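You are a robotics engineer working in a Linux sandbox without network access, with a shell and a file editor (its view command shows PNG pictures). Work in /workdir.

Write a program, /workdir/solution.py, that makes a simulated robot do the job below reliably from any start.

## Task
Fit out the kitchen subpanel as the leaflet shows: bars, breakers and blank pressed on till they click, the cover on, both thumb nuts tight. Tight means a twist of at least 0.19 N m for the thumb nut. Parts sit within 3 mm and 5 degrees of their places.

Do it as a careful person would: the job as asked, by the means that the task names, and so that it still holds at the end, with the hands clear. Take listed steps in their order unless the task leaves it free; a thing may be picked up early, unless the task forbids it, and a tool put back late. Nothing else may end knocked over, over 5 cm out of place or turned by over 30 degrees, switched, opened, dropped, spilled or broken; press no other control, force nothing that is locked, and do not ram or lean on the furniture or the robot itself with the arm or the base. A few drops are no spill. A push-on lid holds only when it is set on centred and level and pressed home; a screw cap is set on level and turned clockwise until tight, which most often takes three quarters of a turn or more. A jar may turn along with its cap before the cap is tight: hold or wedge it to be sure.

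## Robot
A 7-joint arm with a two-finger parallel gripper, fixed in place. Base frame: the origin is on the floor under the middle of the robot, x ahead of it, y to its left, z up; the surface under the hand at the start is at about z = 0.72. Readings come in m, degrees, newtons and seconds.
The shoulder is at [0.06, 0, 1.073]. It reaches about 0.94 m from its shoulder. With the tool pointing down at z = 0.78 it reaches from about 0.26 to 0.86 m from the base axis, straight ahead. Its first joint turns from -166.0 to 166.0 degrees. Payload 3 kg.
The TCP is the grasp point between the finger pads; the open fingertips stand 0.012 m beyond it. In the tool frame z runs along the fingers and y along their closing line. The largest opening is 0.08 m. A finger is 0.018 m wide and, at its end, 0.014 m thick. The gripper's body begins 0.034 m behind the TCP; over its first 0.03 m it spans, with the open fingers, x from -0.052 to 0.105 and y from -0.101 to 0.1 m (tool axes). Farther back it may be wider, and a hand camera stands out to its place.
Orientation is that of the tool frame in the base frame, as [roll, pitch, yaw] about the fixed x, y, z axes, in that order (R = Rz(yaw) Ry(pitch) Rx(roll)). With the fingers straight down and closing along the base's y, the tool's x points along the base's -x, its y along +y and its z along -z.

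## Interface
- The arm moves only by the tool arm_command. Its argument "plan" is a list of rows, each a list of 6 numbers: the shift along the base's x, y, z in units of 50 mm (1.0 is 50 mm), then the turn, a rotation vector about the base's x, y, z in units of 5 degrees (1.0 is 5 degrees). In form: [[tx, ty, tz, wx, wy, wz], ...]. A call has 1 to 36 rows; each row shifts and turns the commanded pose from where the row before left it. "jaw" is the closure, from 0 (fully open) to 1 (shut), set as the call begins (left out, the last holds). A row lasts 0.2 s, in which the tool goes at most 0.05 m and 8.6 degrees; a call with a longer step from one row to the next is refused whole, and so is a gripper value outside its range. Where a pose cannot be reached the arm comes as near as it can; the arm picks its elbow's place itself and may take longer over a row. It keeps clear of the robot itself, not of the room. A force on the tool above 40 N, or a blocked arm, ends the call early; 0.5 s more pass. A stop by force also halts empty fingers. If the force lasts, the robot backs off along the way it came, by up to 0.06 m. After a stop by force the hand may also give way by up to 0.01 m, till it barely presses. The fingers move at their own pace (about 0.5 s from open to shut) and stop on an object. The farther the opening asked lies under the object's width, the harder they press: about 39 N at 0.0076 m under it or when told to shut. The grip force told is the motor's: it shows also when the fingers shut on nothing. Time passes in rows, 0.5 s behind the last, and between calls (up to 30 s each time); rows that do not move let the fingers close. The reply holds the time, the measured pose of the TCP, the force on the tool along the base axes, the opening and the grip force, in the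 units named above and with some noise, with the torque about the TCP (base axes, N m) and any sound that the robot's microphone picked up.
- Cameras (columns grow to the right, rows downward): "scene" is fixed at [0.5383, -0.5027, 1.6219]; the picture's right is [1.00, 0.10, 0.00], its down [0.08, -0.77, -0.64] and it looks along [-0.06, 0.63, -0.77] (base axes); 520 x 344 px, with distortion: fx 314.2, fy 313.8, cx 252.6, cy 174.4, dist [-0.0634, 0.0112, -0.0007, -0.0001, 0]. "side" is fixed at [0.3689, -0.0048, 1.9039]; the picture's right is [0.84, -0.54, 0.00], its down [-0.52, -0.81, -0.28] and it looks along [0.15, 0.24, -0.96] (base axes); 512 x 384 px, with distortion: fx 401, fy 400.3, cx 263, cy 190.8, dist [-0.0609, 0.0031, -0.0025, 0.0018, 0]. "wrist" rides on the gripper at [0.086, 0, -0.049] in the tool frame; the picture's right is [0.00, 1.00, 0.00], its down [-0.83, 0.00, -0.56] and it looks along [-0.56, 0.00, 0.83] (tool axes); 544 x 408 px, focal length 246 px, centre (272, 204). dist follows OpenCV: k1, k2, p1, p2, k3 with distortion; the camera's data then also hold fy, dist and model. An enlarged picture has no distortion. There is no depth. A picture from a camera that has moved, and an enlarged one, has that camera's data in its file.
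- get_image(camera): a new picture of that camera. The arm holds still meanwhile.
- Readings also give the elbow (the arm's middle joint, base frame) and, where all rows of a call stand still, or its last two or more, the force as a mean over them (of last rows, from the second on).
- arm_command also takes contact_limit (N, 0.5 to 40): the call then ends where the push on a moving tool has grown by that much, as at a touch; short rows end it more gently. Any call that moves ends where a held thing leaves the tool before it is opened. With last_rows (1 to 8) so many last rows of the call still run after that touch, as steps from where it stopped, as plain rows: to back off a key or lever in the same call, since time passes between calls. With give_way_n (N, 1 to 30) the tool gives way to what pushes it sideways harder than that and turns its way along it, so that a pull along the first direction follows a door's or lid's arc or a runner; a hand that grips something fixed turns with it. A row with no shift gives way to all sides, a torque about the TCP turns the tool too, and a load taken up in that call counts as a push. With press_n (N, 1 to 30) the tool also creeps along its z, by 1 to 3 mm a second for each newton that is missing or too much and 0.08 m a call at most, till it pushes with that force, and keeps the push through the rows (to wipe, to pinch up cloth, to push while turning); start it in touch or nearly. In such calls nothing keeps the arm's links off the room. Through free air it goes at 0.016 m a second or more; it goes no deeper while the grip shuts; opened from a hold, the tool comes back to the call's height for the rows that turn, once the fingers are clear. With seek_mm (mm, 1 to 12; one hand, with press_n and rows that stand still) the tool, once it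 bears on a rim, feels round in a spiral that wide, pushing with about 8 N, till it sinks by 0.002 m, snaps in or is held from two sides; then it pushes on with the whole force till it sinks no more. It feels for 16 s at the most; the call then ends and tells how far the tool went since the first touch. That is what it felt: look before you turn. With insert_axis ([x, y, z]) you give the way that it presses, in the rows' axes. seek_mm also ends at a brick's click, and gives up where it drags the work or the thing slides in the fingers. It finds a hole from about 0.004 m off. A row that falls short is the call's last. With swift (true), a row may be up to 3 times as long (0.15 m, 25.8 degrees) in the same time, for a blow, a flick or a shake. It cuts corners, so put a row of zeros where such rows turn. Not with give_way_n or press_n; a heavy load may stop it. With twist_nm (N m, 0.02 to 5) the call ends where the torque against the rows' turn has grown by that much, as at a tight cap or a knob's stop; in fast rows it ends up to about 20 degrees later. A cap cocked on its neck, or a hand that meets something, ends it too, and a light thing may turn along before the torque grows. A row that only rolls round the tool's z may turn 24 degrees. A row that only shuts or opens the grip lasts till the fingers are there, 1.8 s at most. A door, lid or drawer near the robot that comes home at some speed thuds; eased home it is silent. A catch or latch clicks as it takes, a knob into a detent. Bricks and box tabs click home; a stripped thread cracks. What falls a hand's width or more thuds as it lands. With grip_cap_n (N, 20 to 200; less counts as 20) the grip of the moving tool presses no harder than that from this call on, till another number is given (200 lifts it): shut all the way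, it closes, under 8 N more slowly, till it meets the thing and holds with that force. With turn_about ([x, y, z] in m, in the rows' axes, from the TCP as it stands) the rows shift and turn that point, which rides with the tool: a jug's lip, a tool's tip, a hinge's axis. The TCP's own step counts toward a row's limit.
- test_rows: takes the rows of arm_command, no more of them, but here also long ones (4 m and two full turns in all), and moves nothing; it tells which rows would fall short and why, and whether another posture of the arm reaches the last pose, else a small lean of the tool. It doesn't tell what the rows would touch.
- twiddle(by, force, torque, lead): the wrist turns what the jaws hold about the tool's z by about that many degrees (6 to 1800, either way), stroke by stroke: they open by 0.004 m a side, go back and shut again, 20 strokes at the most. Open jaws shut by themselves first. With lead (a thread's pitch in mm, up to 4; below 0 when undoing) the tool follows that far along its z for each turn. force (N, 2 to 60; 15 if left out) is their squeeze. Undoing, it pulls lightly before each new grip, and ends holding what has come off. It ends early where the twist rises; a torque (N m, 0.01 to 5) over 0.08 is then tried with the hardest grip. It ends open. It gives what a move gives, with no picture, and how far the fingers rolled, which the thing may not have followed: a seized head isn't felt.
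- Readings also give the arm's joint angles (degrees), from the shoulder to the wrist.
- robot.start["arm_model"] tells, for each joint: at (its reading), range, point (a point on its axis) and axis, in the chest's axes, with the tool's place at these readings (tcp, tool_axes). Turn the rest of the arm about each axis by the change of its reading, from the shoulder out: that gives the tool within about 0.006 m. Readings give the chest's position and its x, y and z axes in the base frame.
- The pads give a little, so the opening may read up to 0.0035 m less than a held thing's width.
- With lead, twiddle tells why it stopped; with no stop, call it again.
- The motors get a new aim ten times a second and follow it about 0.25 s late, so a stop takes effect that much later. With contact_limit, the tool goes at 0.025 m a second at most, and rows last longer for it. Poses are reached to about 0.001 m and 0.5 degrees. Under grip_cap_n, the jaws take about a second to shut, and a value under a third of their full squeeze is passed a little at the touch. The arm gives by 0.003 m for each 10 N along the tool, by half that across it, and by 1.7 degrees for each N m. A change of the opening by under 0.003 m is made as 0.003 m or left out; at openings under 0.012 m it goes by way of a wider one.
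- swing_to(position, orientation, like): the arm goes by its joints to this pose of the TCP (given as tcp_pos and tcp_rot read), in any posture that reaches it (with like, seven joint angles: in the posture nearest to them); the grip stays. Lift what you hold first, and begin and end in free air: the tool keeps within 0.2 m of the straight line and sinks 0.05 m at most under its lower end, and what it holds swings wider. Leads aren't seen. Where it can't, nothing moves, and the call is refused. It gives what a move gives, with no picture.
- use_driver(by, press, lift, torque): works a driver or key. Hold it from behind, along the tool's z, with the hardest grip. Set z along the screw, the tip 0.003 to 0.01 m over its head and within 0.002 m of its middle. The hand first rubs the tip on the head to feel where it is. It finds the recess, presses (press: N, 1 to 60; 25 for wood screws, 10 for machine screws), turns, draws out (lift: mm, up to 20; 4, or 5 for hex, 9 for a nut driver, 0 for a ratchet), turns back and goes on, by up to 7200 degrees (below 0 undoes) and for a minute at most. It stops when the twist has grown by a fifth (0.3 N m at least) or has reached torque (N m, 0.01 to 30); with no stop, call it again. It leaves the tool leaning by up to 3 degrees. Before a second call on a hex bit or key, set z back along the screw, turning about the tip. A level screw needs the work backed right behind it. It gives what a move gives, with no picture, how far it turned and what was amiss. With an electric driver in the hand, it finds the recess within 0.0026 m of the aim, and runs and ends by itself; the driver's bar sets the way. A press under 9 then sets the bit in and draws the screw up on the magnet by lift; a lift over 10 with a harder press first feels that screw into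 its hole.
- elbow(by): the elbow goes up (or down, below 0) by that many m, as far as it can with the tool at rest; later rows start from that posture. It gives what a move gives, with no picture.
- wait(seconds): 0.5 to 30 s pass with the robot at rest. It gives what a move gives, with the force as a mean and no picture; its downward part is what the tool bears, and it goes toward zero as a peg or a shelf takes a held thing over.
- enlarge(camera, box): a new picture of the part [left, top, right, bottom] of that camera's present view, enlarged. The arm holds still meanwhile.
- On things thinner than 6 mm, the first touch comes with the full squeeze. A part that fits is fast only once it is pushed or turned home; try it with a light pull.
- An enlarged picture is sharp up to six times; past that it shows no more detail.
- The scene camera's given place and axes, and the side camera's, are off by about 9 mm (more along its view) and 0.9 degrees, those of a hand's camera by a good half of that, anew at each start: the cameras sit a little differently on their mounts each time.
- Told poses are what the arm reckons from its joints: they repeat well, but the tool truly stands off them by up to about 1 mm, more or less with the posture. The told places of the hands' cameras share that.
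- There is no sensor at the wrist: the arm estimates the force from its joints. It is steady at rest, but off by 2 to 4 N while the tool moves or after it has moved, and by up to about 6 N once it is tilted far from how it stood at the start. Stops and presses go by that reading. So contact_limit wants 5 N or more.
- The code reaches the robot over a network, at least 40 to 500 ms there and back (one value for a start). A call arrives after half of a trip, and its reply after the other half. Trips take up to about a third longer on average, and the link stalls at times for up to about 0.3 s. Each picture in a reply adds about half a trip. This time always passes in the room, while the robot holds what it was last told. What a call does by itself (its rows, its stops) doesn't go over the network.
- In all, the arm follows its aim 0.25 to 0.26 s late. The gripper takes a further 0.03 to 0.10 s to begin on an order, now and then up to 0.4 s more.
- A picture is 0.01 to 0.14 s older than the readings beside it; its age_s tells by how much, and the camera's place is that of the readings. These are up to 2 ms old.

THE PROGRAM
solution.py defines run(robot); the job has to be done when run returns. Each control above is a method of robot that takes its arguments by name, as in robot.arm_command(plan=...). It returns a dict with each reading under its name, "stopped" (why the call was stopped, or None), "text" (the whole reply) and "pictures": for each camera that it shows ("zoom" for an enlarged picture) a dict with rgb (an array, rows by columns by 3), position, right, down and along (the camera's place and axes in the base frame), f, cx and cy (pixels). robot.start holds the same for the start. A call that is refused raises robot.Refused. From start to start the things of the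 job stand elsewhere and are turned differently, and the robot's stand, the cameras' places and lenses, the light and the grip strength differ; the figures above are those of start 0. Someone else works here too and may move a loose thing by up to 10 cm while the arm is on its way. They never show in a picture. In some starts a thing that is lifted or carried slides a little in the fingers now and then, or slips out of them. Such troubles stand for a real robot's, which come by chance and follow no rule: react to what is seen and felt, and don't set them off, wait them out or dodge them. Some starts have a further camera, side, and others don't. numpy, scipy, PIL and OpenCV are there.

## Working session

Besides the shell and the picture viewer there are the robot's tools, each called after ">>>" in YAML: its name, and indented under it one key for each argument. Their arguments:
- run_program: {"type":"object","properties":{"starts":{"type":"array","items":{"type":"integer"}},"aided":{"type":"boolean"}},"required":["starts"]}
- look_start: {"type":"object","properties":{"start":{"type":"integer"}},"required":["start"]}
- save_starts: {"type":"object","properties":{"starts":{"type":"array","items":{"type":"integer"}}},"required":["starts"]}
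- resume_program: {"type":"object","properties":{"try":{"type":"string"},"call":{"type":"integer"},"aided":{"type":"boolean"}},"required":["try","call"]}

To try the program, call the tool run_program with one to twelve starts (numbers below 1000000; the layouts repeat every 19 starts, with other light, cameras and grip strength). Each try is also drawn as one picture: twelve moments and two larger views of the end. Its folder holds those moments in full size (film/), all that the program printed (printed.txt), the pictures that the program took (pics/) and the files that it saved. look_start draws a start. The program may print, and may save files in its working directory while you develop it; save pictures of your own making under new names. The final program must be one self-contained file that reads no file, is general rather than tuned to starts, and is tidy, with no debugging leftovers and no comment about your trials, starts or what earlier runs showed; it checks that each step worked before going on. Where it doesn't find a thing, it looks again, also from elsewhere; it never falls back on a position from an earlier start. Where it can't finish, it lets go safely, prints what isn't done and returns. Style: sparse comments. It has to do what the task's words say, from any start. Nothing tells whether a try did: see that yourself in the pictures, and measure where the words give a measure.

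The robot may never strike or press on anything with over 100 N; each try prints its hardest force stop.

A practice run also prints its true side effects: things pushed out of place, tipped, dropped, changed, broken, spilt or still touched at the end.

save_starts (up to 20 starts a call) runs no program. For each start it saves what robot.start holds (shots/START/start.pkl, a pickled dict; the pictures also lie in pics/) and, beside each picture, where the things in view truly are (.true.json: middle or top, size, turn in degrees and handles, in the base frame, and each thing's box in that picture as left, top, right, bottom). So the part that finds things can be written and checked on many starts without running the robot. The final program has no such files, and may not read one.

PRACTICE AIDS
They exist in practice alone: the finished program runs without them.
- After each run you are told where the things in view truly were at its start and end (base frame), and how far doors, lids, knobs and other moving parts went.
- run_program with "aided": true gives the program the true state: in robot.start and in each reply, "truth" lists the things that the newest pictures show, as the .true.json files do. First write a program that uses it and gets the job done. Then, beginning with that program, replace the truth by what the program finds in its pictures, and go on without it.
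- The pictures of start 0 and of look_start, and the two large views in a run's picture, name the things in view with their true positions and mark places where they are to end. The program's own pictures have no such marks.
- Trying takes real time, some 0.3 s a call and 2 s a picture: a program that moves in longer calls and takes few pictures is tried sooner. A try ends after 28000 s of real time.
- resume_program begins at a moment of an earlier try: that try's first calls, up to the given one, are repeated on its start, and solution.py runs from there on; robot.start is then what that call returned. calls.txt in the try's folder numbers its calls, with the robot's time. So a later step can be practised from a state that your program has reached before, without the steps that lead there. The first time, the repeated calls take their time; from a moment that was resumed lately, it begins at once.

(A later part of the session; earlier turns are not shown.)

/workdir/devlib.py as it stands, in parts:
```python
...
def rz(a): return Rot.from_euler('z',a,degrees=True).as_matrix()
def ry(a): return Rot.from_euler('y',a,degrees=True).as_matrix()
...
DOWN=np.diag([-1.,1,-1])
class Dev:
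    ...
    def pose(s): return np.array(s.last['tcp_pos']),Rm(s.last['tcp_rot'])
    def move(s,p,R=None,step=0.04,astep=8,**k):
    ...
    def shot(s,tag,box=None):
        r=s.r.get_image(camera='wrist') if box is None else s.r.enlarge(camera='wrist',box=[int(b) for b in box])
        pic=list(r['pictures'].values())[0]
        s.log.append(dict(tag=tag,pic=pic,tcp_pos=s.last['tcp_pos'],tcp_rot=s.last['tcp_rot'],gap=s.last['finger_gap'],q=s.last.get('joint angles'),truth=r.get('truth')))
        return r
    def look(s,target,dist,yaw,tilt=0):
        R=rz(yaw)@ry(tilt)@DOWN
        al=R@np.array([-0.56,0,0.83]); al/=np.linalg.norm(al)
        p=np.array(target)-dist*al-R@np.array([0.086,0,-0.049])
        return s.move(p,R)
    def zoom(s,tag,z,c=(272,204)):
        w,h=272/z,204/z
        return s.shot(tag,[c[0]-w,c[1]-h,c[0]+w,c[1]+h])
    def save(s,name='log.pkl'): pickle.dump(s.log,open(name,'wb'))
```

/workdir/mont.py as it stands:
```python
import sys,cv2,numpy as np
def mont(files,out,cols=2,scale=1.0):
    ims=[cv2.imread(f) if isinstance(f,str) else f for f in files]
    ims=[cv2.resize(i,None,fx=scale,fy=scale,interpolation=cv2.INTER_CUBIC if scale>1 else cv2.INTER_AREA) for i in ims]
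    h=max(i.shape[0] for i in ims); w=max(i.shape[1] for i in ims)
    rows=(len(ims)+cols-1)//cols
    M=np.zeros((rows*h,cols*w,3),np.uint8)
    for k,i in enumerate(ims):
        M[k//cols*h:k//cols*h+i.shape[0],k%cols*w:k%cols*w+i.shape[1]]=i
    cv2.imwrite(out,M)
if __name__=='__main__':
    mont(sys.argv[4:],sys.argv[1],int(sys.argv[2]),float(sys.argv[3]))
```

View /workdir/v/a.png

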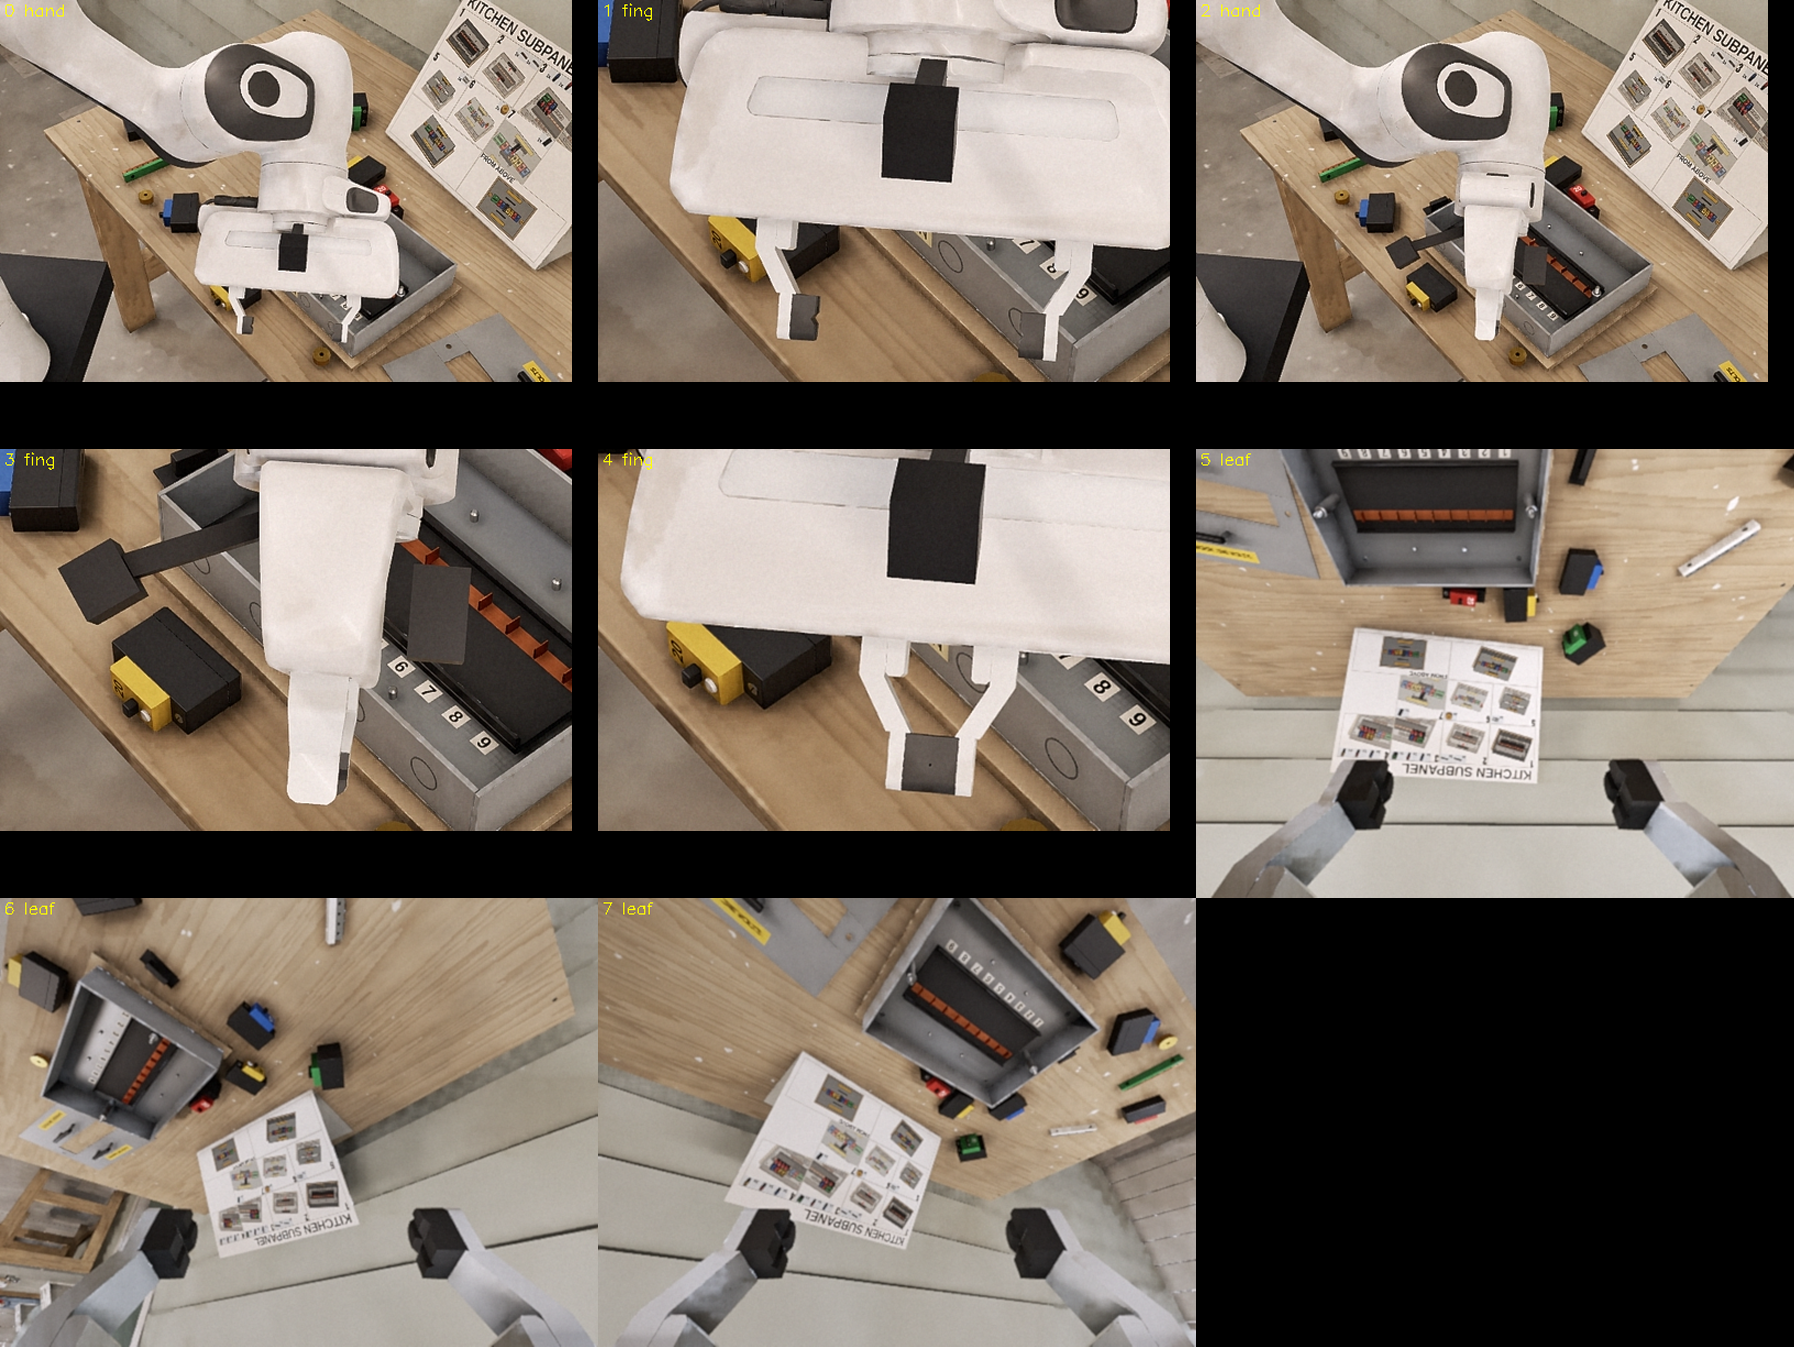

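```bash
cd /workdir; cat > exp3.py <<'E'
def run(robot):
    d=Dev(robot)
    p0,_=d.pose(); az0=np.degrees(np.arctan2(p0[1],p0[0]-0.06))
    azs=[-65,-33,0,33,66,98]
    if az0>15: azs=azs[::-1]
    for az in azs:
        R=rz(az)@ry(12)@DOWN
        c=np.array([0.06,0,1.22])+rz(az)@[0.42,0,0]
        p=c-R@np.array([0.086,0,-0.049])
        d.last=robot.swing_to(position=list(p),orientation=list(Rot.from_matrix(R).as_euler('xyz',degrees=True)),like=[az,-10,0,110,0,70,0])
        d.shot('az%d'%az)
    d.log[0]['start']={k:v for k,v in robot.start.items() if k!='pictures'}
    d.save()
E
cat devlib.py exp3.py > solution.py
```

```text
(no output)
```

>>> run_program:
  starts: [3,7,10,17]

```text
start 3: the program ran to its end; ended at 13 s after 12 calls; force stops 0; side effects: none; picture: runs/007_start3/film.png
truly, at the start (base frame, m): subpanel cover middle [0.158, -0.606, 0.737], turned 53.0 degrees; neutral bar middle [0.556, 0.013, 0.728], turned -86.0 degrees; ground bar middle [0.683, -0.074, 0.728], turned -23.0 degrees; double breaker middle [0.673, -0.361, 0.745], turned -117.0 degrees; red breaker middle [0.411, -0.132, 0.754], turned 136.0 degrees; blue breaker middle [0.647, 0.142, 0.732], turned 107.0 degrees; yellow breaker middle [0.554, -0.218, 0.754], turned 35.0 degrees; yellow breaker middle [0.879, -0.138, 0.732], turned -91.0 degrees; red breaker middle [0.581, -0.115, 0.732], turned -1.0 degrees; blue breaker middle [0.779, 0.038, 0.732], turned 116.0 degrees; thumb nut middle [0.465, -0.009, 0.728], turned -49.0 degrees; thumb nut middle [0.198, -0.282, 0.728], turned 151.0 degrees; filler blank middle [0.625, -0.283, 0.732], turned 56.0 degrees
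truly, at the end (base frame, m): subpanel cover middle [0.158, -0.606, 0.737], turned 53.0 degrees; neutral bar middle [0.556, 0.013, 0.728], turned -86.0 degrees; ground bar middle [0.683, -0.074, 0.728], turned -23.0 degrees; double breaker middle [0.673, -0.361, 0.745], turned -117.0 degrees; red breaker middle [0.411, -0.132, 0.754], turned 136.0 degrees; blue breaker middle [0.647, 0.142, 0.732], turned 107.0 degrees; yellow breaker middle [0.554, -0.218, 0.754], turned 35.0 degrees; yellow breaker middle [0.879, -0.138, 0.732], turned -91.0 degrees; red breaker middle [0.581, -0.115, 0.732], turned -1.0 degrees; blue breaker middle [0.779, 0.038, 0.732], turned 116.0 degrees; thumb nut middle [0.465, -0.009, 0.728], turned -49.0 degrees; thumb nut middle [0.198, -0.282, 0.728], turned 151.0 degrees; filler blank middle [0.625, -0.283, 0.732], turned 56.0 degrees

start 7: the program ran to its end; ended at 14 s after 12 calls; force stops 0; side effects: none; picture: runs/007_start7/film.png
truly, at the start (base frame, m): subpanel cover middle [0.814, -0.093, 0.737], turned 35.0 degrees; neutral bar middle [0.198, 0.527, 0.728], turned -47.0 degrees; ground bar middle [0.161, 0.487, 0.728], turned -56.0 degrees; double breaker middle [0.352, 0.654, 0.745], turned 44.0 degrees; red breaker middle [0.117, 0.405, 0.732], turned -166.0 degrees; blue breaker middle [0.31, 0.532, 0.732], turned 133.0 degrees; yellow breaker middle [0.342, 0.368, 0.732], turned 70.0 degrees; yellow breaker middle [0.418, 0.479, 0.732], turned -58.0 degrees; red breaker middle [0.254, 0.277, 0.732], turned -78.0 degrees; blue breaker middle [0.457, 0.404, 0.732], turned 161.0 degrees; thumb nut middle [0.655, 0.038, 0.728], turned 120.0 degrees; thumb nut middle [0.418, 0.322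, 0.728], turned 139.0 degrees; filler blank middle [0.483, 0.618, 0.732], turned 22.0 degrees
truly, at the end (base frame, m): subpanel cover middle [0.814, -0.093, 0.737], turned 35.0 degrees; neutral bar middle [0.198, 0.527, 0.728], turned -47.0 degrees; ground bar middle [0.161, 0.487, 0.728], turned -56.0 degrees; double breaker middle [0.352, 0.654, 0.745], turned 44.0 degrees; red breaker middle [0.117, 0.405, 0.732], turned -166.0 degrees; blue breaker middle [0.31, 0.532, 0.732], turned 133.0 degrees; yellow breaker middle [0.342, 0.368, 0.732], turned 70.0 degrees; yellow breaker middle [0.418, 0.479, 0.732], turned -58.0 degrees; red breaker middle [0.254, 0.277, 0.732], turned -78.0 degrees; blue breaker middle [0.457, 0.404, 0.732], turned 161.0 degrees; thumb nut middle [0.655, 0.038, 0.728], turned 120.0 degrees; thumb nut middle [0.418, 0.322, 0.728], turned 139.0 degrees; filler blank middle [0.483, 0.618, 0.732], turned 22.0 degrees

start 10: the program ran to its end; ended at 13 s after 12 calls; force stops 0; side effects: none; picture: runs/007_start10/film.png
truly, at the start (base frame, m): subpanel cover middle [0.678, 0.116, 0.737], turned -141.0 degrees; neutral bar middle [-0.062, 0.589, 0.728], turned -166.0 degrees; ground bar middle [0.05, 0.539, 0.73], turned 34.0 degrees; double breaker middle [0.506, 0.515, 0.745], turned 78.0 degrees; red breaker middle [0.291, 0.501, 0.754], turned -61.0 degrees; blue breaker middle [0.199, 0.506, 0.732], turned 160.0 degrees; yellow breaker middle [0.332, 0.675, 0.732], turned 38.0 degrees; yellow breaker middle [0.087, 0.718, 0.732], turned -80.0 degrees; red breaker middle [0.114, 0.445, 0.754], turned -41.0 degrees; blue breaker middle [0.17, 0.403, 0.732], turned 161.0 degrees; thumb nut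 middle [0.255, 0.231, 0.728], turned 11.0 degrees; thumb nut middle [0.363, 0.175, 0.728], turned 123.0 degrees; filler blank middle [0.216, 0.626, 0.732], turned 93.0 degrees
truly, at the end (base frame, m): subpanel cover middle [0.678, 0.116, 0.737], turned -141.0 degrees; neutral bar middle [-0.062, 0.589, 0.728], turned -166.0 degrees; ground bar middle [0.05, 0.539, 0.73], turned 34.0 degrees; double breaker middle [0.506, 0.515, 0.745], turned 78.0 degrees; red breaker middle [0.291, 0.501, 0.754], turned -61.0 degrees; blue breaker middle [0.199, 0.506, 0.732], turned 160.0 degrees; yellow breaker middle [0.332, 0.675, 0.732], turned 38.0 degrees; yellow breaker middle [0.087, 0.718, 0.732], turned -80.0 degrees; red breaker middle [0.114, 0.445, 0.754], turned -41.0 degrees; blue breaker middle [0.17, 0.403, 0.732], turned 161.0 degrees; thumb nut middle [0.255, 0.231, 0.728], turned 11.0 degrees; thumb nut middle [0.363, 0.175, 0.728], turned 123.0 degrees; filler blank middle [0.216, 0.626, 0.732], turned 93.0 degrees

start 17: the program ran to its end; ended at 19 s after 12 calls; force stops 0; side effects: none; picture: runs/007_start17/film.png
truly, at the start (base frame, m): subpanel cover middle [0.494, -0.428, 0.737], turned 78.0 degrees; neutral bar middle [0.404, 0.213, 0.728], turned 62.0 degrees; ground bar middle [0.539, 0.44, 0.728], turned 108.0 degrees; double breaker middle [0.845, 0.147, 0.745], turned 5.0 degrees; red breaker middle [0.393, 0.347, 0.732], turned -40.0 degrees; blue breaker middle [0.716, 0.141, 0.732], turned 169.0 degrees; yellow breaker middle [0.383, 0.461, 0.732], turned -100.0 degrees; yellow breaker middle [0.638, 0.159, 0.732], turned -102.0 degrees; red breaker middle [0.636, 0.327, 0.732], turned 147.0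 degrees; blue breaker middle [0.36, 0.061, 0.732], turned 3.0 degrees; thumb nut middle [0.368, -0.109, 0.728], turned 64.0 degrees; thumb nut middle [0.335, 0.166, 0.728], turned -101.0 degrees; filler blank middle [0.526, 0.178, 0.732], turned -134.0 degrees
truly, at the end (base frame, m): subpanel cover middle [0.494, -0.428, 0.737], turned 78.0 degrees; neutral bar middle [0.404, 0.213, 0.728], turned 62.0 degrees; ground bar middle [0.539, 0.44, 0.728], turned 108.0 degrees; double breaker middle [0.845, 0.147, 0.745], turned 5.0 degrees; red breaker middle [0.393, 0.347, 0.732], turned -40.0 degrees; blue breaker middle [0.716, 0.141, 0.732], turned 169.0 degrees; yellow breaker middle [0.383, 0.461, 0.732], turned -100.0 degrees; yellow breaker middle [0.638, 0.159, 0.732], turned -102.0 degrees; red breaker middle [0.636, 0.327, 0.732], turned 147.0 degrees; blue breaker middle [0.36, 0.061, 0.732], turned 3.0 degrees; thumb nut middle [0.368, -0.109, 0.728], turned 64.0 degrees; thumb nut middle [0.335, 0.166, 0.728], turned -101.0 degrees; filler blank middle [0.526, 0.178, 0.732], turned -134.0 degrees
```

```bash
cd /workdir; ls runs; python3 - <<'E'
import pickle,glob,cv2
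from mont import mont
ims=[]
for f in sorted(glob.glob('runs/*/log.pkl'))[-4:]:
    L=pickle.load(open(f,'rb'))
    L.sort(key=lambda l:int(l['tag'][2:]))
    ims+=[l['pic']['rgb'][:,:,::-1] for l in L]
    print(f,L[2]['q'])
mont(ims,'v/a.png',6,0.58)
E
```

```text
002_start1
003_start0
004_start0
005_start0
006_start0
007_start10
007_start17
007_start3
007_start7
runs/007_start10/log.pkl [5.1, -4.3, -5.0, 109.2, -0.3, 87.1, 0.2]
runs/007_start17/log.pkl [-5.2, -4.3, 5.0, 109.3, 0.4, 87.1, -0.4]
runs/007_start3/log.pkl [-2.2, -4.3, 2.0, 109.3, 0.3, 87.1, -0.3]
runs/007_start7/log.pkl [4.0, -4.3, -3.7, 109.3, -0.3, 86.9, 0.3]
```

View /workdir/v/a.png

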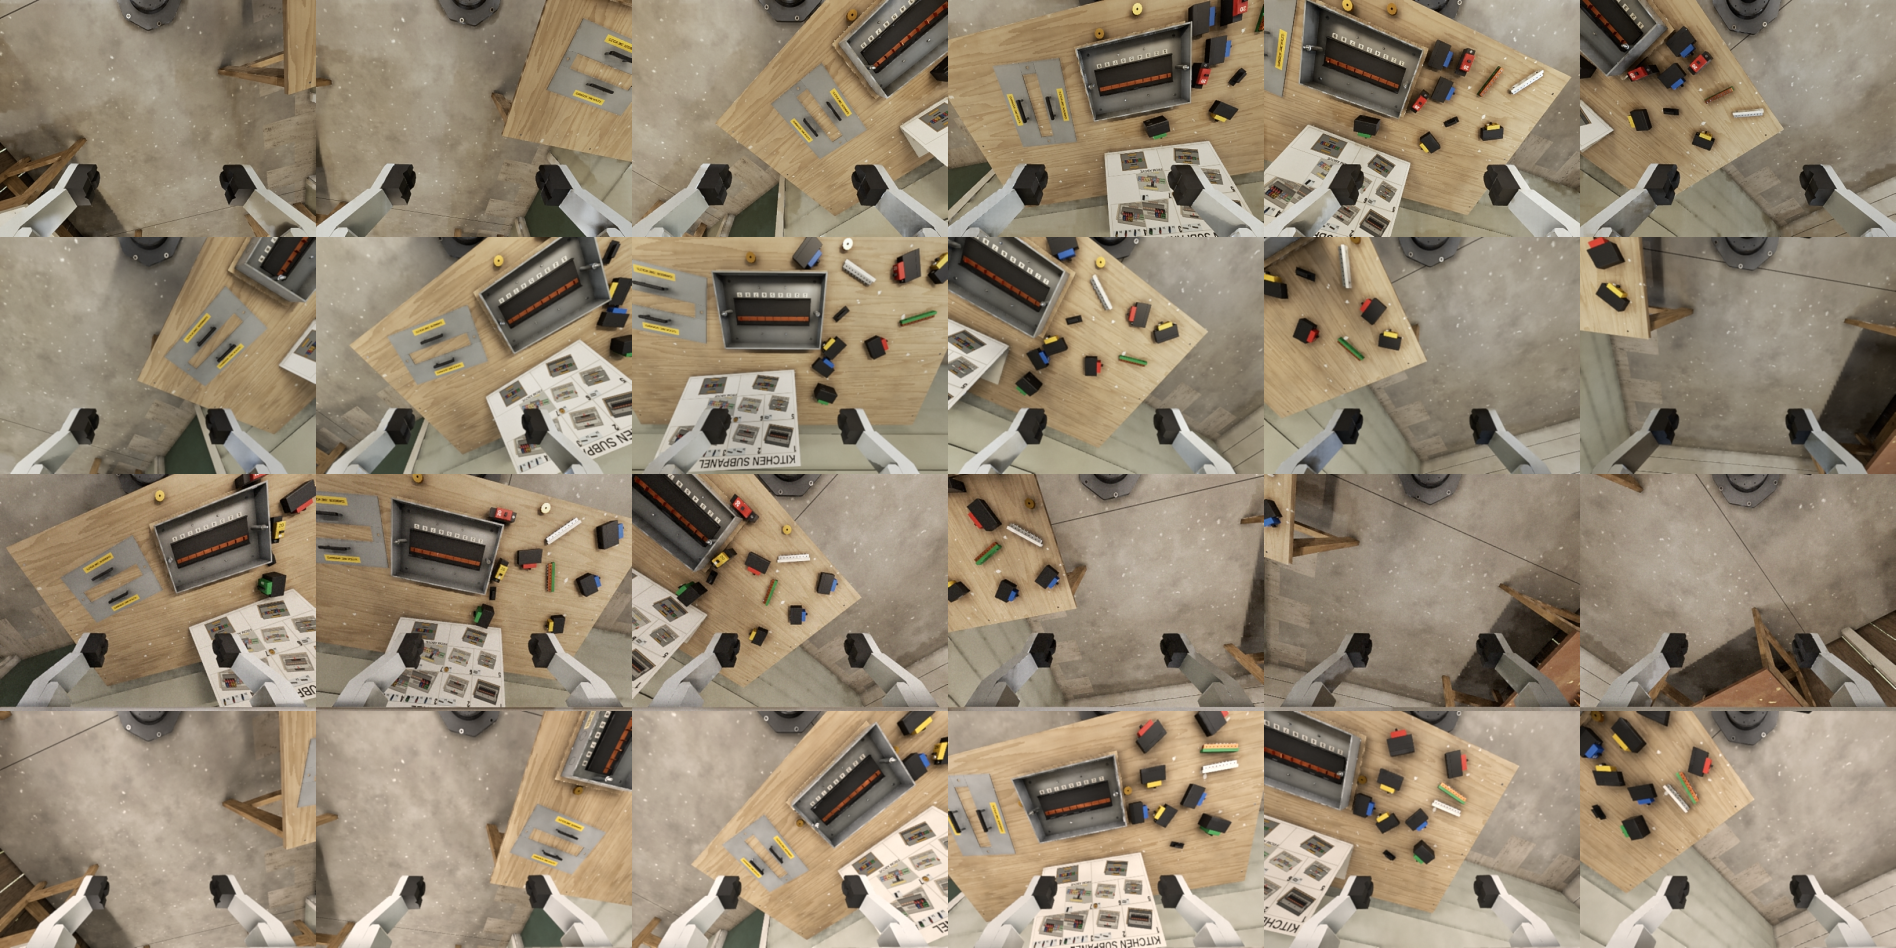

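```bash
mkdir -p /workdir/src; cd /workdir; cat > src/a_geom.py <<'E'
import itertools

import cv2
import numpy as np
from scipy.spatial import ConvexHull
from scipy.spatial.transform import Rotation

MM = 1e-3
EX, EY, EZ = np.eye(3)


# ---------------------------------------------------------------- poses

def unit(v):
    return v / np.linalg.norm(v, axis=-1, keepdims=True)


def shift(x=0.0, y=0.0, z=0.0):
    T = np.eye(4)
    T[:3, 3] = x, y, z
    return T


def spin(axis, degrees):
    x, y, z = axis
    K = np.array([[0, -z, y], [z, 0, -x], [-y, x, 0]])
    a = np.radians(degrees)
    T = np.eye(4)
    T[:3, :3] += np.sin(a) * K + (1 - np.cos(a)) * K @ K
    return T


def frame(R, p):
    T = np.eye(4)
    T[:3, :3], T[:3, 3] = R, p
    return T


def inv(T):
    return frame(T[:3, :3].T, -T[:3, :3].T @ T[:3, 3])


def apply(T, points):
    return np.asarray(points) @ T[:3, :3].T + T[:3, 3]


def twist(v):
    return frame(Rotation.from_rotvec(v[3:]).as_matrix(), v[:3])


def untwist(T):
    return np.r_[T[:3, 3], Rotation.from_matrix(T[:3, :3]).as_rotvec()]


def apart(A, B):
    """Distance (m) and angle (degrees) between two poses."""
    d = untwist(inv(A) @ B)
    return np.linalg.norm(d[:3]), np.degrees(np.linalg.norm(d[3:]))


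def heading(v):
    return np.degrees(np.arctan2(v[1], v[0]))


def wrap(degrees, period=360):
    return (degrees + period / 2) % period - period / 2


def raised(T, dz):
    return shift(z=dz) @ T


DOWN = spin(EY, 180)


# ---------------------------------------------------------------- shapes

class Solid:
    """A convex body; its corners are given in mm."""

    def __init__(self, corners, tone=None, outlined=True):
        self.corners = np.array(corners, float) * MM
        self.tone, self.outlined = tone, outlined
        planes = ConvexHull(self.corners).equations
        self.planes = planes[np.sort(np.unique(planes.round(5) + 0.0, axis=0, return_index=True)[1])]
        self.touch = abs(self.corners @ self.planes[:, :3].T + self.planes[:, 3]) < 1e-6
        self.lo, self.hi = self.corners.min(0), self.corners.max(0)

    def edges(self):
        for i, j in itertools.combinations(range(len(self.corners)), 2):
            faces = np.flatnonzero(self.touch[i] & self.touch[j])
            if len(faces) == 2:
                yield self.corners[i], self.corners[j], *self.planes[faces, :3]

    def surface(self, spacing):
        """Points spread over the faces, with their normals."""
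        for plane, on in zip(self.planes, self.touch.T):
            face, n = self.corners[on], plane[:3]
            u = unit(np.cross(n, np.eye(3)[np.argmin(abs(n))]))
            axes = np.array([u, np.cross(n, u)])
            flat = face @ axes.T
            grids = []
            for lo, hi in zip(flat.min(0), flat.max(0)):
                count = max(1, round((hi - lo) / spacing))
                grids.append(lo + (np.arange(count) + 0.5) * (hi - lo) / count)
            if np.ptp(flat, axis=0).min() > 2.5 * MM:
                points = np.array(list(itertools.product(*grids))) @ axes - plane[3] * n
                for p in points[self.depth(points) < 1e-6]:
                    yield p, n

    def depth(self, points):
        """Roughly the distance from the body; negative inside."""
        return (points @ self.planes[:, :3].T + self.planes[:, 3]).max(-1)

    def hides(self, points, eye, grow):
        height = points @ self.planes[:, :3].T + self.planes[:, 3] - grow
        rate = (eye - points) @ self.planes[:, :3].T
        t = -height / np.where(abs(rate) < 1e-12, 1e-12, rate)
        entry = np.where(rate < 0, t, 0).max(-1).clip(0)
        leave = np.where(rate >= 0, t, 1).min(-1).clip(None, 1)
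        return entry < leave


def span(v):
    return (-v, v) if np.isscalar(v) else v


def box(x, y, z, tone=None, outlined=True):
    return Solid(list(itertools.product(span(x), span(y), span(z))), tone, outlined)


def taper(levels, tone=None, outlined=True):
    """A body through rectangles (x, y, z) stacked along z."""
    return Solid([(a, b, z) for x, y, z in levels for a in span(x) for b in span(y)], tone, outlined)


def circle(x, y, z, radius, sides=12):
    a = np.arange(sides) * 2 * np.pi / sides
    return np.c_[x + radius * np.cos(a), y + radius * np.sin(a), np.full(sides, z)]


def prism(x, y, z, radius, tone=None, outlined=True, sides=12):
    return Solid(np.vstack([circle(x, y, h, radius, sides) for h in z]), tone, outlined)


def rectangle(x, y, z):
    (x0, x1), (y0, y1) = span(x), span(y)
    return np.array([[x0, y0, z], [x1, y0, z], [x1, y1, z], [x0, y1, z]])


class Shape:
    """Solids and flat outlines (mm, anticlockwise seen from outside), sampled for fitting to pictures."""

    def __init__(self, solids, marks=(), step=2.0, patch=8.0):
        self.solids = solids
        lines = [e for s in solids if s.outlined for e in s.edges()]
        for mark in marks:
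            mark = np.array(mark, float) * MM
            n = unit(np.cross(mark[1] - mark[0], mark[2] - mark[1]))
            lines += [(a, b, n, -n) for a, b in zip(mark, np.roll(mark, -1, 0))]
        rows = [np.zeros((0, 12))]
        for a, b, n1, n2 in lines:
            count = max(1, round(np.linalg.norm(b - a) / (step * MM)))
            t = (np.arange(count)[:, None] + 0.5) / count
            rows.append(np.c_[a + t * (b - a), np.tile(np.r_[unit(b - a), n1, n2], (count, 1))])
        self.points, self.tangents, self.left, self.right = np.hsplit(np.vstack(rows), 4)
        self.is_mark = (self.left * self.right).sum(1) < -0.999
        spots = [(p, n, s.tone) for s in solids if s.tone is not None for p, n in s.surface(patch * MM)]
        self.spots, self.normals, self.tones = (np.array([s[i] for s in spots]) for i in range(3))
        self.corners = np.vstack([s.corners for s in solids])
        self.lo, self.hi = self.corners.min(0), self.corners.max(0)
        self.centre = (self.lo + self.hi) / 2
        self.radius = np.linalg.norm(self.hi - self.lo) / 2

    def hides(self, points, eye, grow=-0.2 * MM):
        hidden = np.zeros(len(points), bool)
        for solid in self.solids:
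            hidden |= solid.hides(points, eye, grow)
        return hidden

    def depth(self, points):
        return np.min([s.depth(points) for s in self.solids], 0)

    def outline(self, eye):
        """Which edge points can be seen from eye."""
        ray = unit(eye - self.points)
        a, b = (ray * self.left).sum(1), (ray * self.right).sum(1)
        sharp = (self.left * self.right).sum(1) < 0.3
        shown = np.where(self.is_mark, a > 0.15, (a * b < 0) | (sharp & (np.minimum(a, b) > 0.15)))
        index = np.flatnonzero(shown)
        return index[~self.hides(self.points[index], eye)]
E
cat > src/c_fit.py <<'E'


# ---------------------------------------------------------------- pictures

class View:
    """A picture of the wrist camera. The mount's correction is shared by all views."""

    def __init__(self, picture, tool, gap, mount):
        self.rgb = np.asarray(picture['rgb'], np.float32)
        self.smooth = cv2.GaussianBlur(np.sqrt(self.rgb + 8) * 16, (0, 0), 0.8)
        self.f, self.middle = picture['f'], np.array([picture['cx'], picture['cy']]) - 0.5
        axes = np.c_[picture['right'], picture['down'], picture['along']]
        self.told = frame(Rotation.from_matrix(axes).as_matrix(), picture['position'])
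        self.tool, self.gap, self.mount = tool, gap, mount
        self.size = np.array(self.rgb.shape[1::-1])
        self.maps = None

    @property
    def pose(self):
        return self.told @ self.mount

    def pixels(self, local):
        return self.f * local[..., :2] / local[..., 2:].clip(1e-3) + self.middle

    def project(self, points):
        return self.pixels(apply(inv(self.pose), points))

    def inside(self, uv, margin=0):
        return ((uv > margin) & (uv < self.size - 1 - margin)).all(-1)

    def on_plane(self, uv, z):
        pose = self.pose
        rays = np.c_[(np.atleast_2d(uv) - self.middle) / self.f, np.ones(np.size(uv) // 2)] @ pose[:3, :3].T
        return pose[:3, 3] + rays * ((z - pose[2, 3]) / rays[:, 2:].clip(None, -1e-3))

    def blocked(self, points, others):
        """Which of the points lie behind the fingers or behind one of others, given as (shape, pose)."""
        eye = self.pose[:3, 3]
        hidden = np.zeros(len(points), bool)
        if len(points):
            rays = unit(points - eye)
            for shape, T in list(others) + fingers(self.tool, self.gap):
                to = apply(T, shape.centre) - eye
                near = np.linalg.norm(np.cross(rays, to), axis=1) < shape.radius + 2 * MM
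                if near.any():
                    back = inv(T)
                    hidden[near] |= shape.hides(apply(back, points[near]), apply(back, eye), shape.fringe)
        return hidden


def sample(image, uv):
    flat = uv.reshape(-1, uv.shape[-2], 2).astype(np.float32)
    out = cv2.remap(image, flat, None, cv2.INTER_LINEAR, borderMode=cv2.BORDER_REPLICATE)
    return out.reshape(uv.shape[:-1] + image.shape[2:])


class Edges:
    """The edges of a shape that one view shows, and where they are found in it."""

    def __init__(self, view, shape, T, others):
        self.view, self.shape = view, shape
        index = shape.outline(apply(inv(T), view.pose[:3, 3]))
        world = apply(T, shape.points[index])
        keep = view.inside(view.project(world), 4)
        keep[keep] = ~view.blocked(world[keep], others)
        self.index = index[keep]

    def search(self, T, reach):
        """Looks across each edge, as far as reach (m), for the strongest step."""
        view = self.view
        M = inv(view.pose) @ T
        local = apply(M, self.shape.points[self.index])
        uv = view.pixels(local)
        along = view.pixels(local + self.shape.tangents[self.index] @ M[:3, :3].T * 1e-4) - uv
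        self.scale = view.f / local[:, 2]
        lengthwise = np.linalg.norm(along, axis=1) / (1e-4 * self.scale)
        along = unit(along + 1e-12)
        self.normal = along[:, ::-1] * [1, -1]
        pixels = max(reach * np.median(self.scale), 1.5)
        steps = np.arange(-np.ceil(pixels) - 2, np.ceil(pixels) + 3)
        grid = uv[:, None] + steps[:, None] * self.normal[:, None]
        profile = sum(sample(view.smooth, grid + k * along[:, None]) for k in (-1.5, 0, 1.5)) / 3
        slope = np.linalg.norm(profile[:, 2:] - profile[:, :-2], axis=2) / 2
        mid = slope[:, 1:-1]
        peaks = (mid >= slope[:, :-2]) & (mid > slope[:, 2:])
        merit = peaks * np.sqrt(mid) * np.exp(-0.5 * (steps[2:-2] / (0.7 * pixels)) ** 2)
        k, rows = merit.argmax(1) + 1, np.arange(len(uv))
        a, b, c = slope[rows, k - 1], slope[rows, k], slope[rows, k + 1]
        offset = steps[k + 1] + (0.5 * (a - c) / np.minimum(a - 2 * b + c, -1e-6)).clip(-0.5, 0.5)
        self.found = uv + offset[:, None] * self.normal
        self.weight = (merit.max(1) > 0) * (lengthwise > 0.25) * ((b - 1.5) / 8).clip(0, 1)
        self.sigma = max(0.3 * pixels, 0.5)

    def equations(self, T):
        """Misfits (pixels) and their rates by a twist of the shape and by one of the camera."""
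        M = inv(self.view.pose) @ T
        points = self.shape.points[self.index]
        local = apply(M, points)
        misfit = ((self.found - self.view.pixels(local)) * self.normal).sum(1)
        pull = np.c_[self.normal, -(self.normal * local[:, :2]).sum(1) / local[:, 2]] * (self.view.f / local[:, 2:])
        own = pull @ M[:3, :3]
        weight = self.weight / (1 + (misfit / self.sigma) ** 2) ** 2 / self.sigma ** 2
        return misfit, weight, np.c_[own, np.cross(points, own)], -np.c_[pull, np.cross(local, pull)]

    def agreement(self, T):
        """Per point, how well an edge of the picture lies on the model's."""
        misfit = self.equations(T)[0]
        return (self.weight > 0.1) * (abs(misfit) < np.maximum(0.9, 0.45 * MM * self.scale))


def slack(xy, z, tilt, yaw):
    """How far (mm, degrees) a pose may be off along and about the base's axes."""
    return np.r_[np.array([xy, xy, z]) * MM, np.radians([tilt, tilt, yaw])]


def fit(views, shape, T, loose, reaches=(4, 2, 1, 0.6), others=(), axes=np.eye(3)):
    """Moves the shape onto the edges in the views. Gives the pose and the share of edge points that agree."""
    start, edges = T, []
    basis = np.kron(np.eye(2), axes.T @ T[:3, :3])
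    prior = basis.T @ np.diag(loose ** -2.0) @ basis * 20
    for reach in reaches:
        edges = [e for e in (Edges(v, shape, T, others) for v in views) if len(e.index) > 8]
        for _ in range(2):
            for e in edges:
                e.search(T, reach * MM)
            for _ in range(2):
                H, g = prior.copy(), -prior @ untwist(inv(start) @ T)
                for e in edges:
                    misfit, weight, J, _ = e.equations(T)
                    H += J.T @ (J * weight[:, None])
                    g += J.T @ (weight * misfit)
                T = T @ twist(np.linalg.solve(H, g))
    return T, np.concatenate([e.agreement(T) for e in edges]).mean() if edges else 0.0
E
cat > dims.py <<'E'
exec(open('src/a_geom.py').read()); exec(open('src/c_fit.py').read())
import pickle
from mont import mont
Shape.fringe=0
FING=Shape([box(10.5,(-1,15.5),(-9,13)),taper([(11,(6,16),-8),(11,(0,27),-30),(11,(0,27),-40)])]); FING.fringe=0.001
def fingers(tool,gap): return [(FING,tool@spin(EZ,a)@shift(y=gap/2)) for a in (0,180)]
mount=np.eye(4)
def views(run):
    return [View(l['pic'],frame(Rotation.from_euler('xyz',l['tcp_rot'],degrees=True).as_matrix(),l['tcp_pos']),l['gap'],mount) for l in pickle.load(open(f'runs/{run}/log.pkl','rb'))]
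def draw(v,items,s=2):
    im=cv2.resize(v.rgb.astype(np.uint8)[:,:,::-1],None,fx=s,fy=s,interpolation=cv2.INTER_CUBIC)
    for sh,T in items:
        e=Edges(v,sh,T,[])
        if len(e.index)<3: continue
        for p in v.project(apply(T,sh.points[e.index])): cv2.circle(im,tuple(((p+0.5)*s*8-4).astype(int)),6,(255,255,0),-1,cv2.LINE_AA,3)
    return im
def dimfit(make,P,jobs,loose,reaches=(3,2,1,0.6,0.5,0.4),cal=False,fixed=()):
    """jobs: list of [views,T]"""
    keys=[k for k in P if k not in fixed]; P0=dict(P)
    for reach in reaches:
      for it in range(3):
        sh=make(P); D=[]
        for k in keys:
            for h in (0.01,-0.01):
                s2=make({**P,k:P[k]+h})
                if len(s2.points)==len(sh.points): break
            D.append((s2.points-sh.points)/h)
        D=np.array(D); n=len(keys); N=n+6+6*len(jobs)
        H=np.zeros((N,N)); g=np.zeros(N)
        H[range(n),range(n)]=1; g[:n]=[P0[k]-P[k] for k in keys]
        H[range(n,n+6),range(n,n+6)]=1/0.005**2 if cal else 1e16
        ag=[]
        for j,job in enumerate(jobs):
            vs,T=job; o=n+6+6*j
            B=np.kron(np.eye(2),T[:3,:3]); H[o:o+6,o:o+6]+=B.T@np.diag(loose**-2.)@B
            for v in vs:
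                e=Edges(v,sh,T,[]); e.search(T,reach*MM); m,w,J,C=e.equations(T); ag.append(e.agreement(T).mean())
                A=np.zeros((len(m),N)); A[:,:n]=(D[:,e.index]*J[:,:3]).sum(2).T; A[:,n:n+6]=C; A[:,o:o+6]=J
                H+=A.T@(A*w[:,None]); g+=A.T@(w*m)
        x=np.linalg.solve(H,g)
        for k,dx in zip(keys,x): P[k]+=dx
        mount[:]=mount@twist(x[n:n+6])
        for j,job in enumerate(jobs): job[1]=job[1]@twist(x[n+6+6*j:n+12+6*j])
    print({k:round(v,2) for k,v in P.items()},np.round(ag,2)); print('mount',(untwist(mount)*[1e3,1e3,1e3,57.3,57.3,57.3]).round(2))
    for j in jobs: print('  ',(j[1][:3,3]*1e3).round(2),Rotation.from_matrix(j[1][:3,:3]).as_euler('xyz',degrees=True).round(2))
    return make(P)
def panel(p):
    g=lambda k:p[k]
    X,Y,t,H,F=g('X'),g('Y'),g('t'),g('H'),13
    S=[box(X,(-Y,-Y+t),(F,H),outlined=False),box(X,(Y-t,Y),(F,H),outlined=False),box((-X,-X+t),Y,(F,H),outlined=False),box((X-t,X),Y,(F,H),outlined=False)]
    S+=[box(g('kx'),g('ky'),(F,g('kz')),outlined=False)]
    S+=[box(g('kx'),(g('ky')-g('rt'),g('ky')),(F,g('rz'))),box(g('kx'),(-g('ky'),-g('ky')+g('rt')),(F,g('rz')))]
    S+=[prism(s*g('sx'),0,(F,g('pz')),g('pr')) for s in(-1,1)]+[prism(s*g('sx'),0,(g('pz')-1,g('sz')),g('sr')) for s in(-1,1)]
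    S+=[prism(a*g('nx'),b*g('ny'),(F,g('nz')),g('nr'),sides=8) for a in(-1,1) for b in(-1,1)]
    S+=[box((i*g('pitch')-g('st'),i*g('pitch')+g('st')),(g('sy0'),g('sy1')),(g('kz'),g('stz'))) for i in range(-4,5)]
    M=[rectangle(X,Y,H),rectangle(X-t,Y-t,H),rectangle(g('cx'),(g('cy0'),g('cy1')),g('cz'))]
    M+=[rectangle((i*g('pitch')-g('lw'),i*g('pitch')+g('lw')),(g('ly0'),g('ly1')),g('lz')) for i in range(-4,5)]
    return Shape(S,M,step=3)
if __name__=='__main__':
    V=views('004_start0')
    P=dict(X=152.5,Y=108,t=2.5,H=66,kx=121,ky=43,kz=18,rt=3,rz=23,sx=138,pz=66,pr=6,sz=78,sr=3,nx=40,ny=72,nz=20,nr=2.5,pitch=25.8,st=0.8,sy0=14,sy1=26,stz=27,cx=116,cy0=14,cy1=26,cz=19.5,lw=7,ly0=-59,ly1=-46,lz=13.3)
    mount[:]=twist(np.array([-6.5e-4,0,2.4e-4,-.0123,-.0066,-.0041]))
    jobs=[[V[2:6]+V[6:9],shift(.544,.261,.72)@spin(EZ,-44.42)]]
    sh=dimfit(panel,P,jobs,slack(10,10,1,5),cal=True,fixed=('lz',))
    pickle.dump((mount,jobs[0][1]),open('cal0.pkl','wb'))
    mont([draw(v,[(sh,jobs[0][1])]) for v in V[2:6]],'v/a.png',2,0.85)
E
python3 dims.py
```

```text
{'X': np.float64(154.98), 'Y': np.float64(109.94), 't': np.float64(3.95), 'H': np.float64(65.64), 'kx': np.float64(121.29), 'ky': np.float64(43.6), 'kz': np.float64(18.36), 'rt': np.float64(3.49), 'rz': np.float64(21.54), 'sx': np.float64(138.1), 'pz': np.float64(64.27), 'pr': np.float64(7.0), 'sz': np.float64(78.7), 'sr': np.float64(2.45), 'nx': np.float64(39.59), 'ny': np.float64(72.32), 'nz': np.float64(18.41), 'nr': np.float64(2.89), 'pitch': np.float64(25.81), 'st': np.float64(0.19), 'sy0': np.float64(13.6), 'sy1': np.float64(26.38), 'stz': np.float64(27.48), 'cx': np.float64(116.49), 'cy0': np.float64(13.68), 'cy1': np.float64(26.71), 'cz': np.float64(19.01), 'lw': np.float64(7.27), 'ly0': np.float64(-58.26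), 'ly1': np.float64(-44.48), 'lz': 13.3} [0.8  0.82 0.74 0.79 0.57 1.   0.81]
mount [-0.74 -0.31 -1.33 -0.73 -0.38 -0.1 ]
   [544.22 260.32 720.31] [-6.00e-02 -4.00e-02 -4.47e+01]
```

View /workdir/v/a.png

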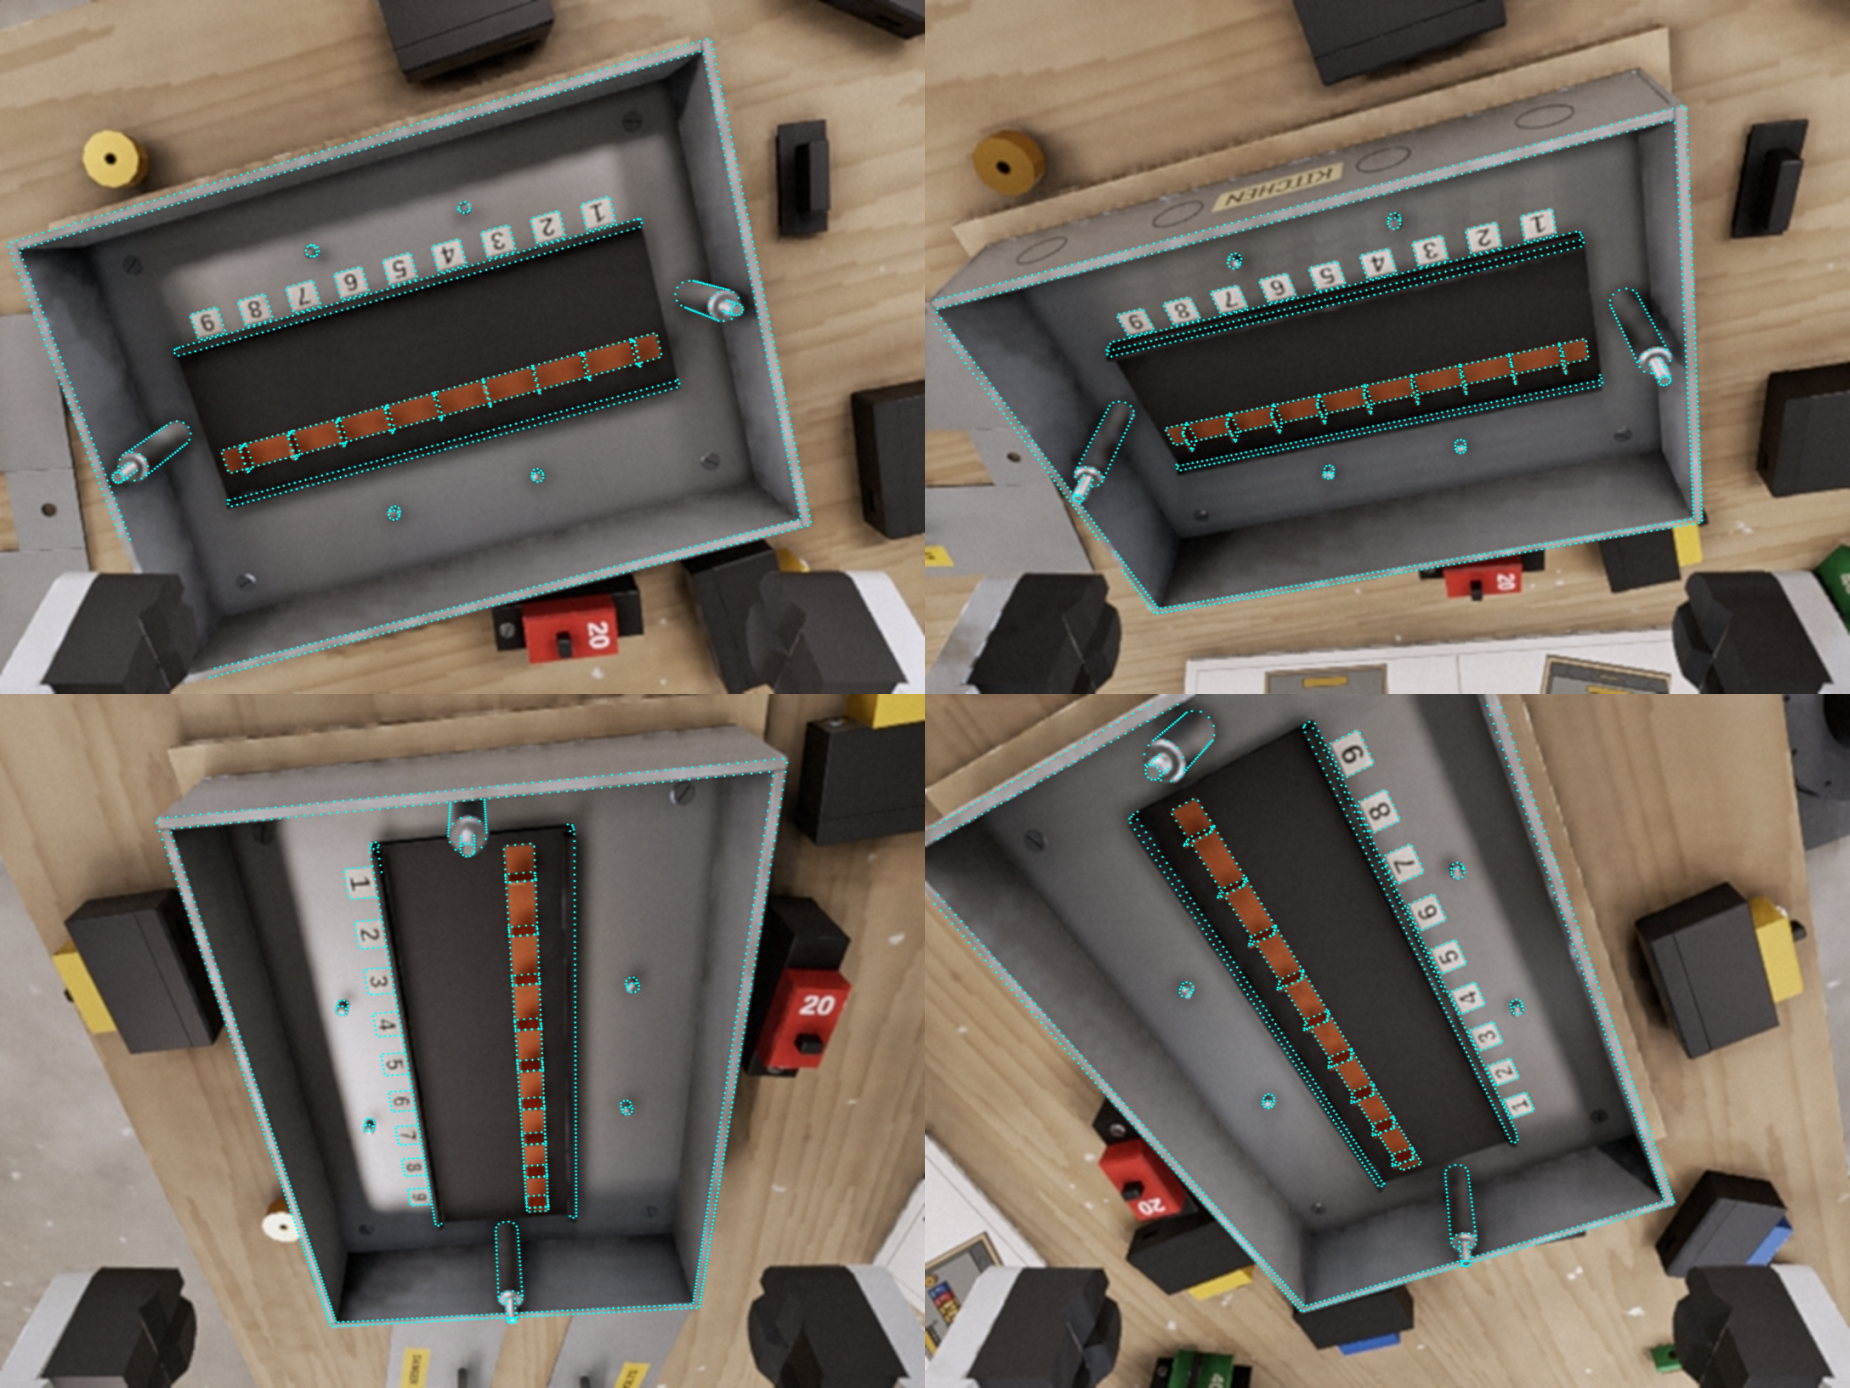

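```bash
cd /workdir; cat > exp4.py <<'E'
def run(robot):
    d=Dev(robot)
    def P(x,y,z): return np.array([.54422,.26032,.72])+rz(-44.7)@np.array([x,y,z])/1000
    d.move([0.45,0.25,1.05])
    for tag,c,dist,yaw,tilt,z in [('stab',P(-90,25,22),0.2,-44.7,0,5),('stab',P(90,25,22),0.21,45.3,-15,5),('rail',P(-112,-40,20),0.22,-44.7,-10,5),('rail',P(112,40,20),0.22,135.3,-10,5),
        ('pin',P(-40,72,17),0.2,45.3,-10,6),('pin',P(40,72,17),0.2,45.3,20,6),('pin',P(40,-72,17),0.2,135.3,0,6),('pin',P(-40,-72,17),0.2,-44.7,0,6),('stud',P(138,0,70),0.19,0,-20,6),('stud',P(-138,0,70),0.19,90,-15,6),
        ('all',P(0,0,20),0.3,45.3,25,2),('all',P(0,0,20),0.3,135.3,10,2),('all',P(0,0,20),0.3,-44.7,10,2),('all',P(0,0,20),0.3,45.3,-15,2),
        ('blank',[.368,.381,.732],0.2,80,-25,5),('blank',[.368,.381,.732],0.2,120,-15,5),('blank',[.368,.381,.732],0.2,30,-25,5),
        ('yel',[.375,.183,.732],0.22,30,0,4),('yel',[.375,.183,.732],0.22,80,-10,4),('yel',[.375,.183,.732],0.22,-30,20,4),
        ('cov',[.78,-.02,.74],0.25,30,-15,3),('cov',[.78,-.02,.74],0.25,-45,0,3)]:
        d.look(c,dist,yaw,tilt); d.zoom(tag,z)
    d.save()
E
cat devlib.py exp4.py > solution.py
```

```text
(no output)
```

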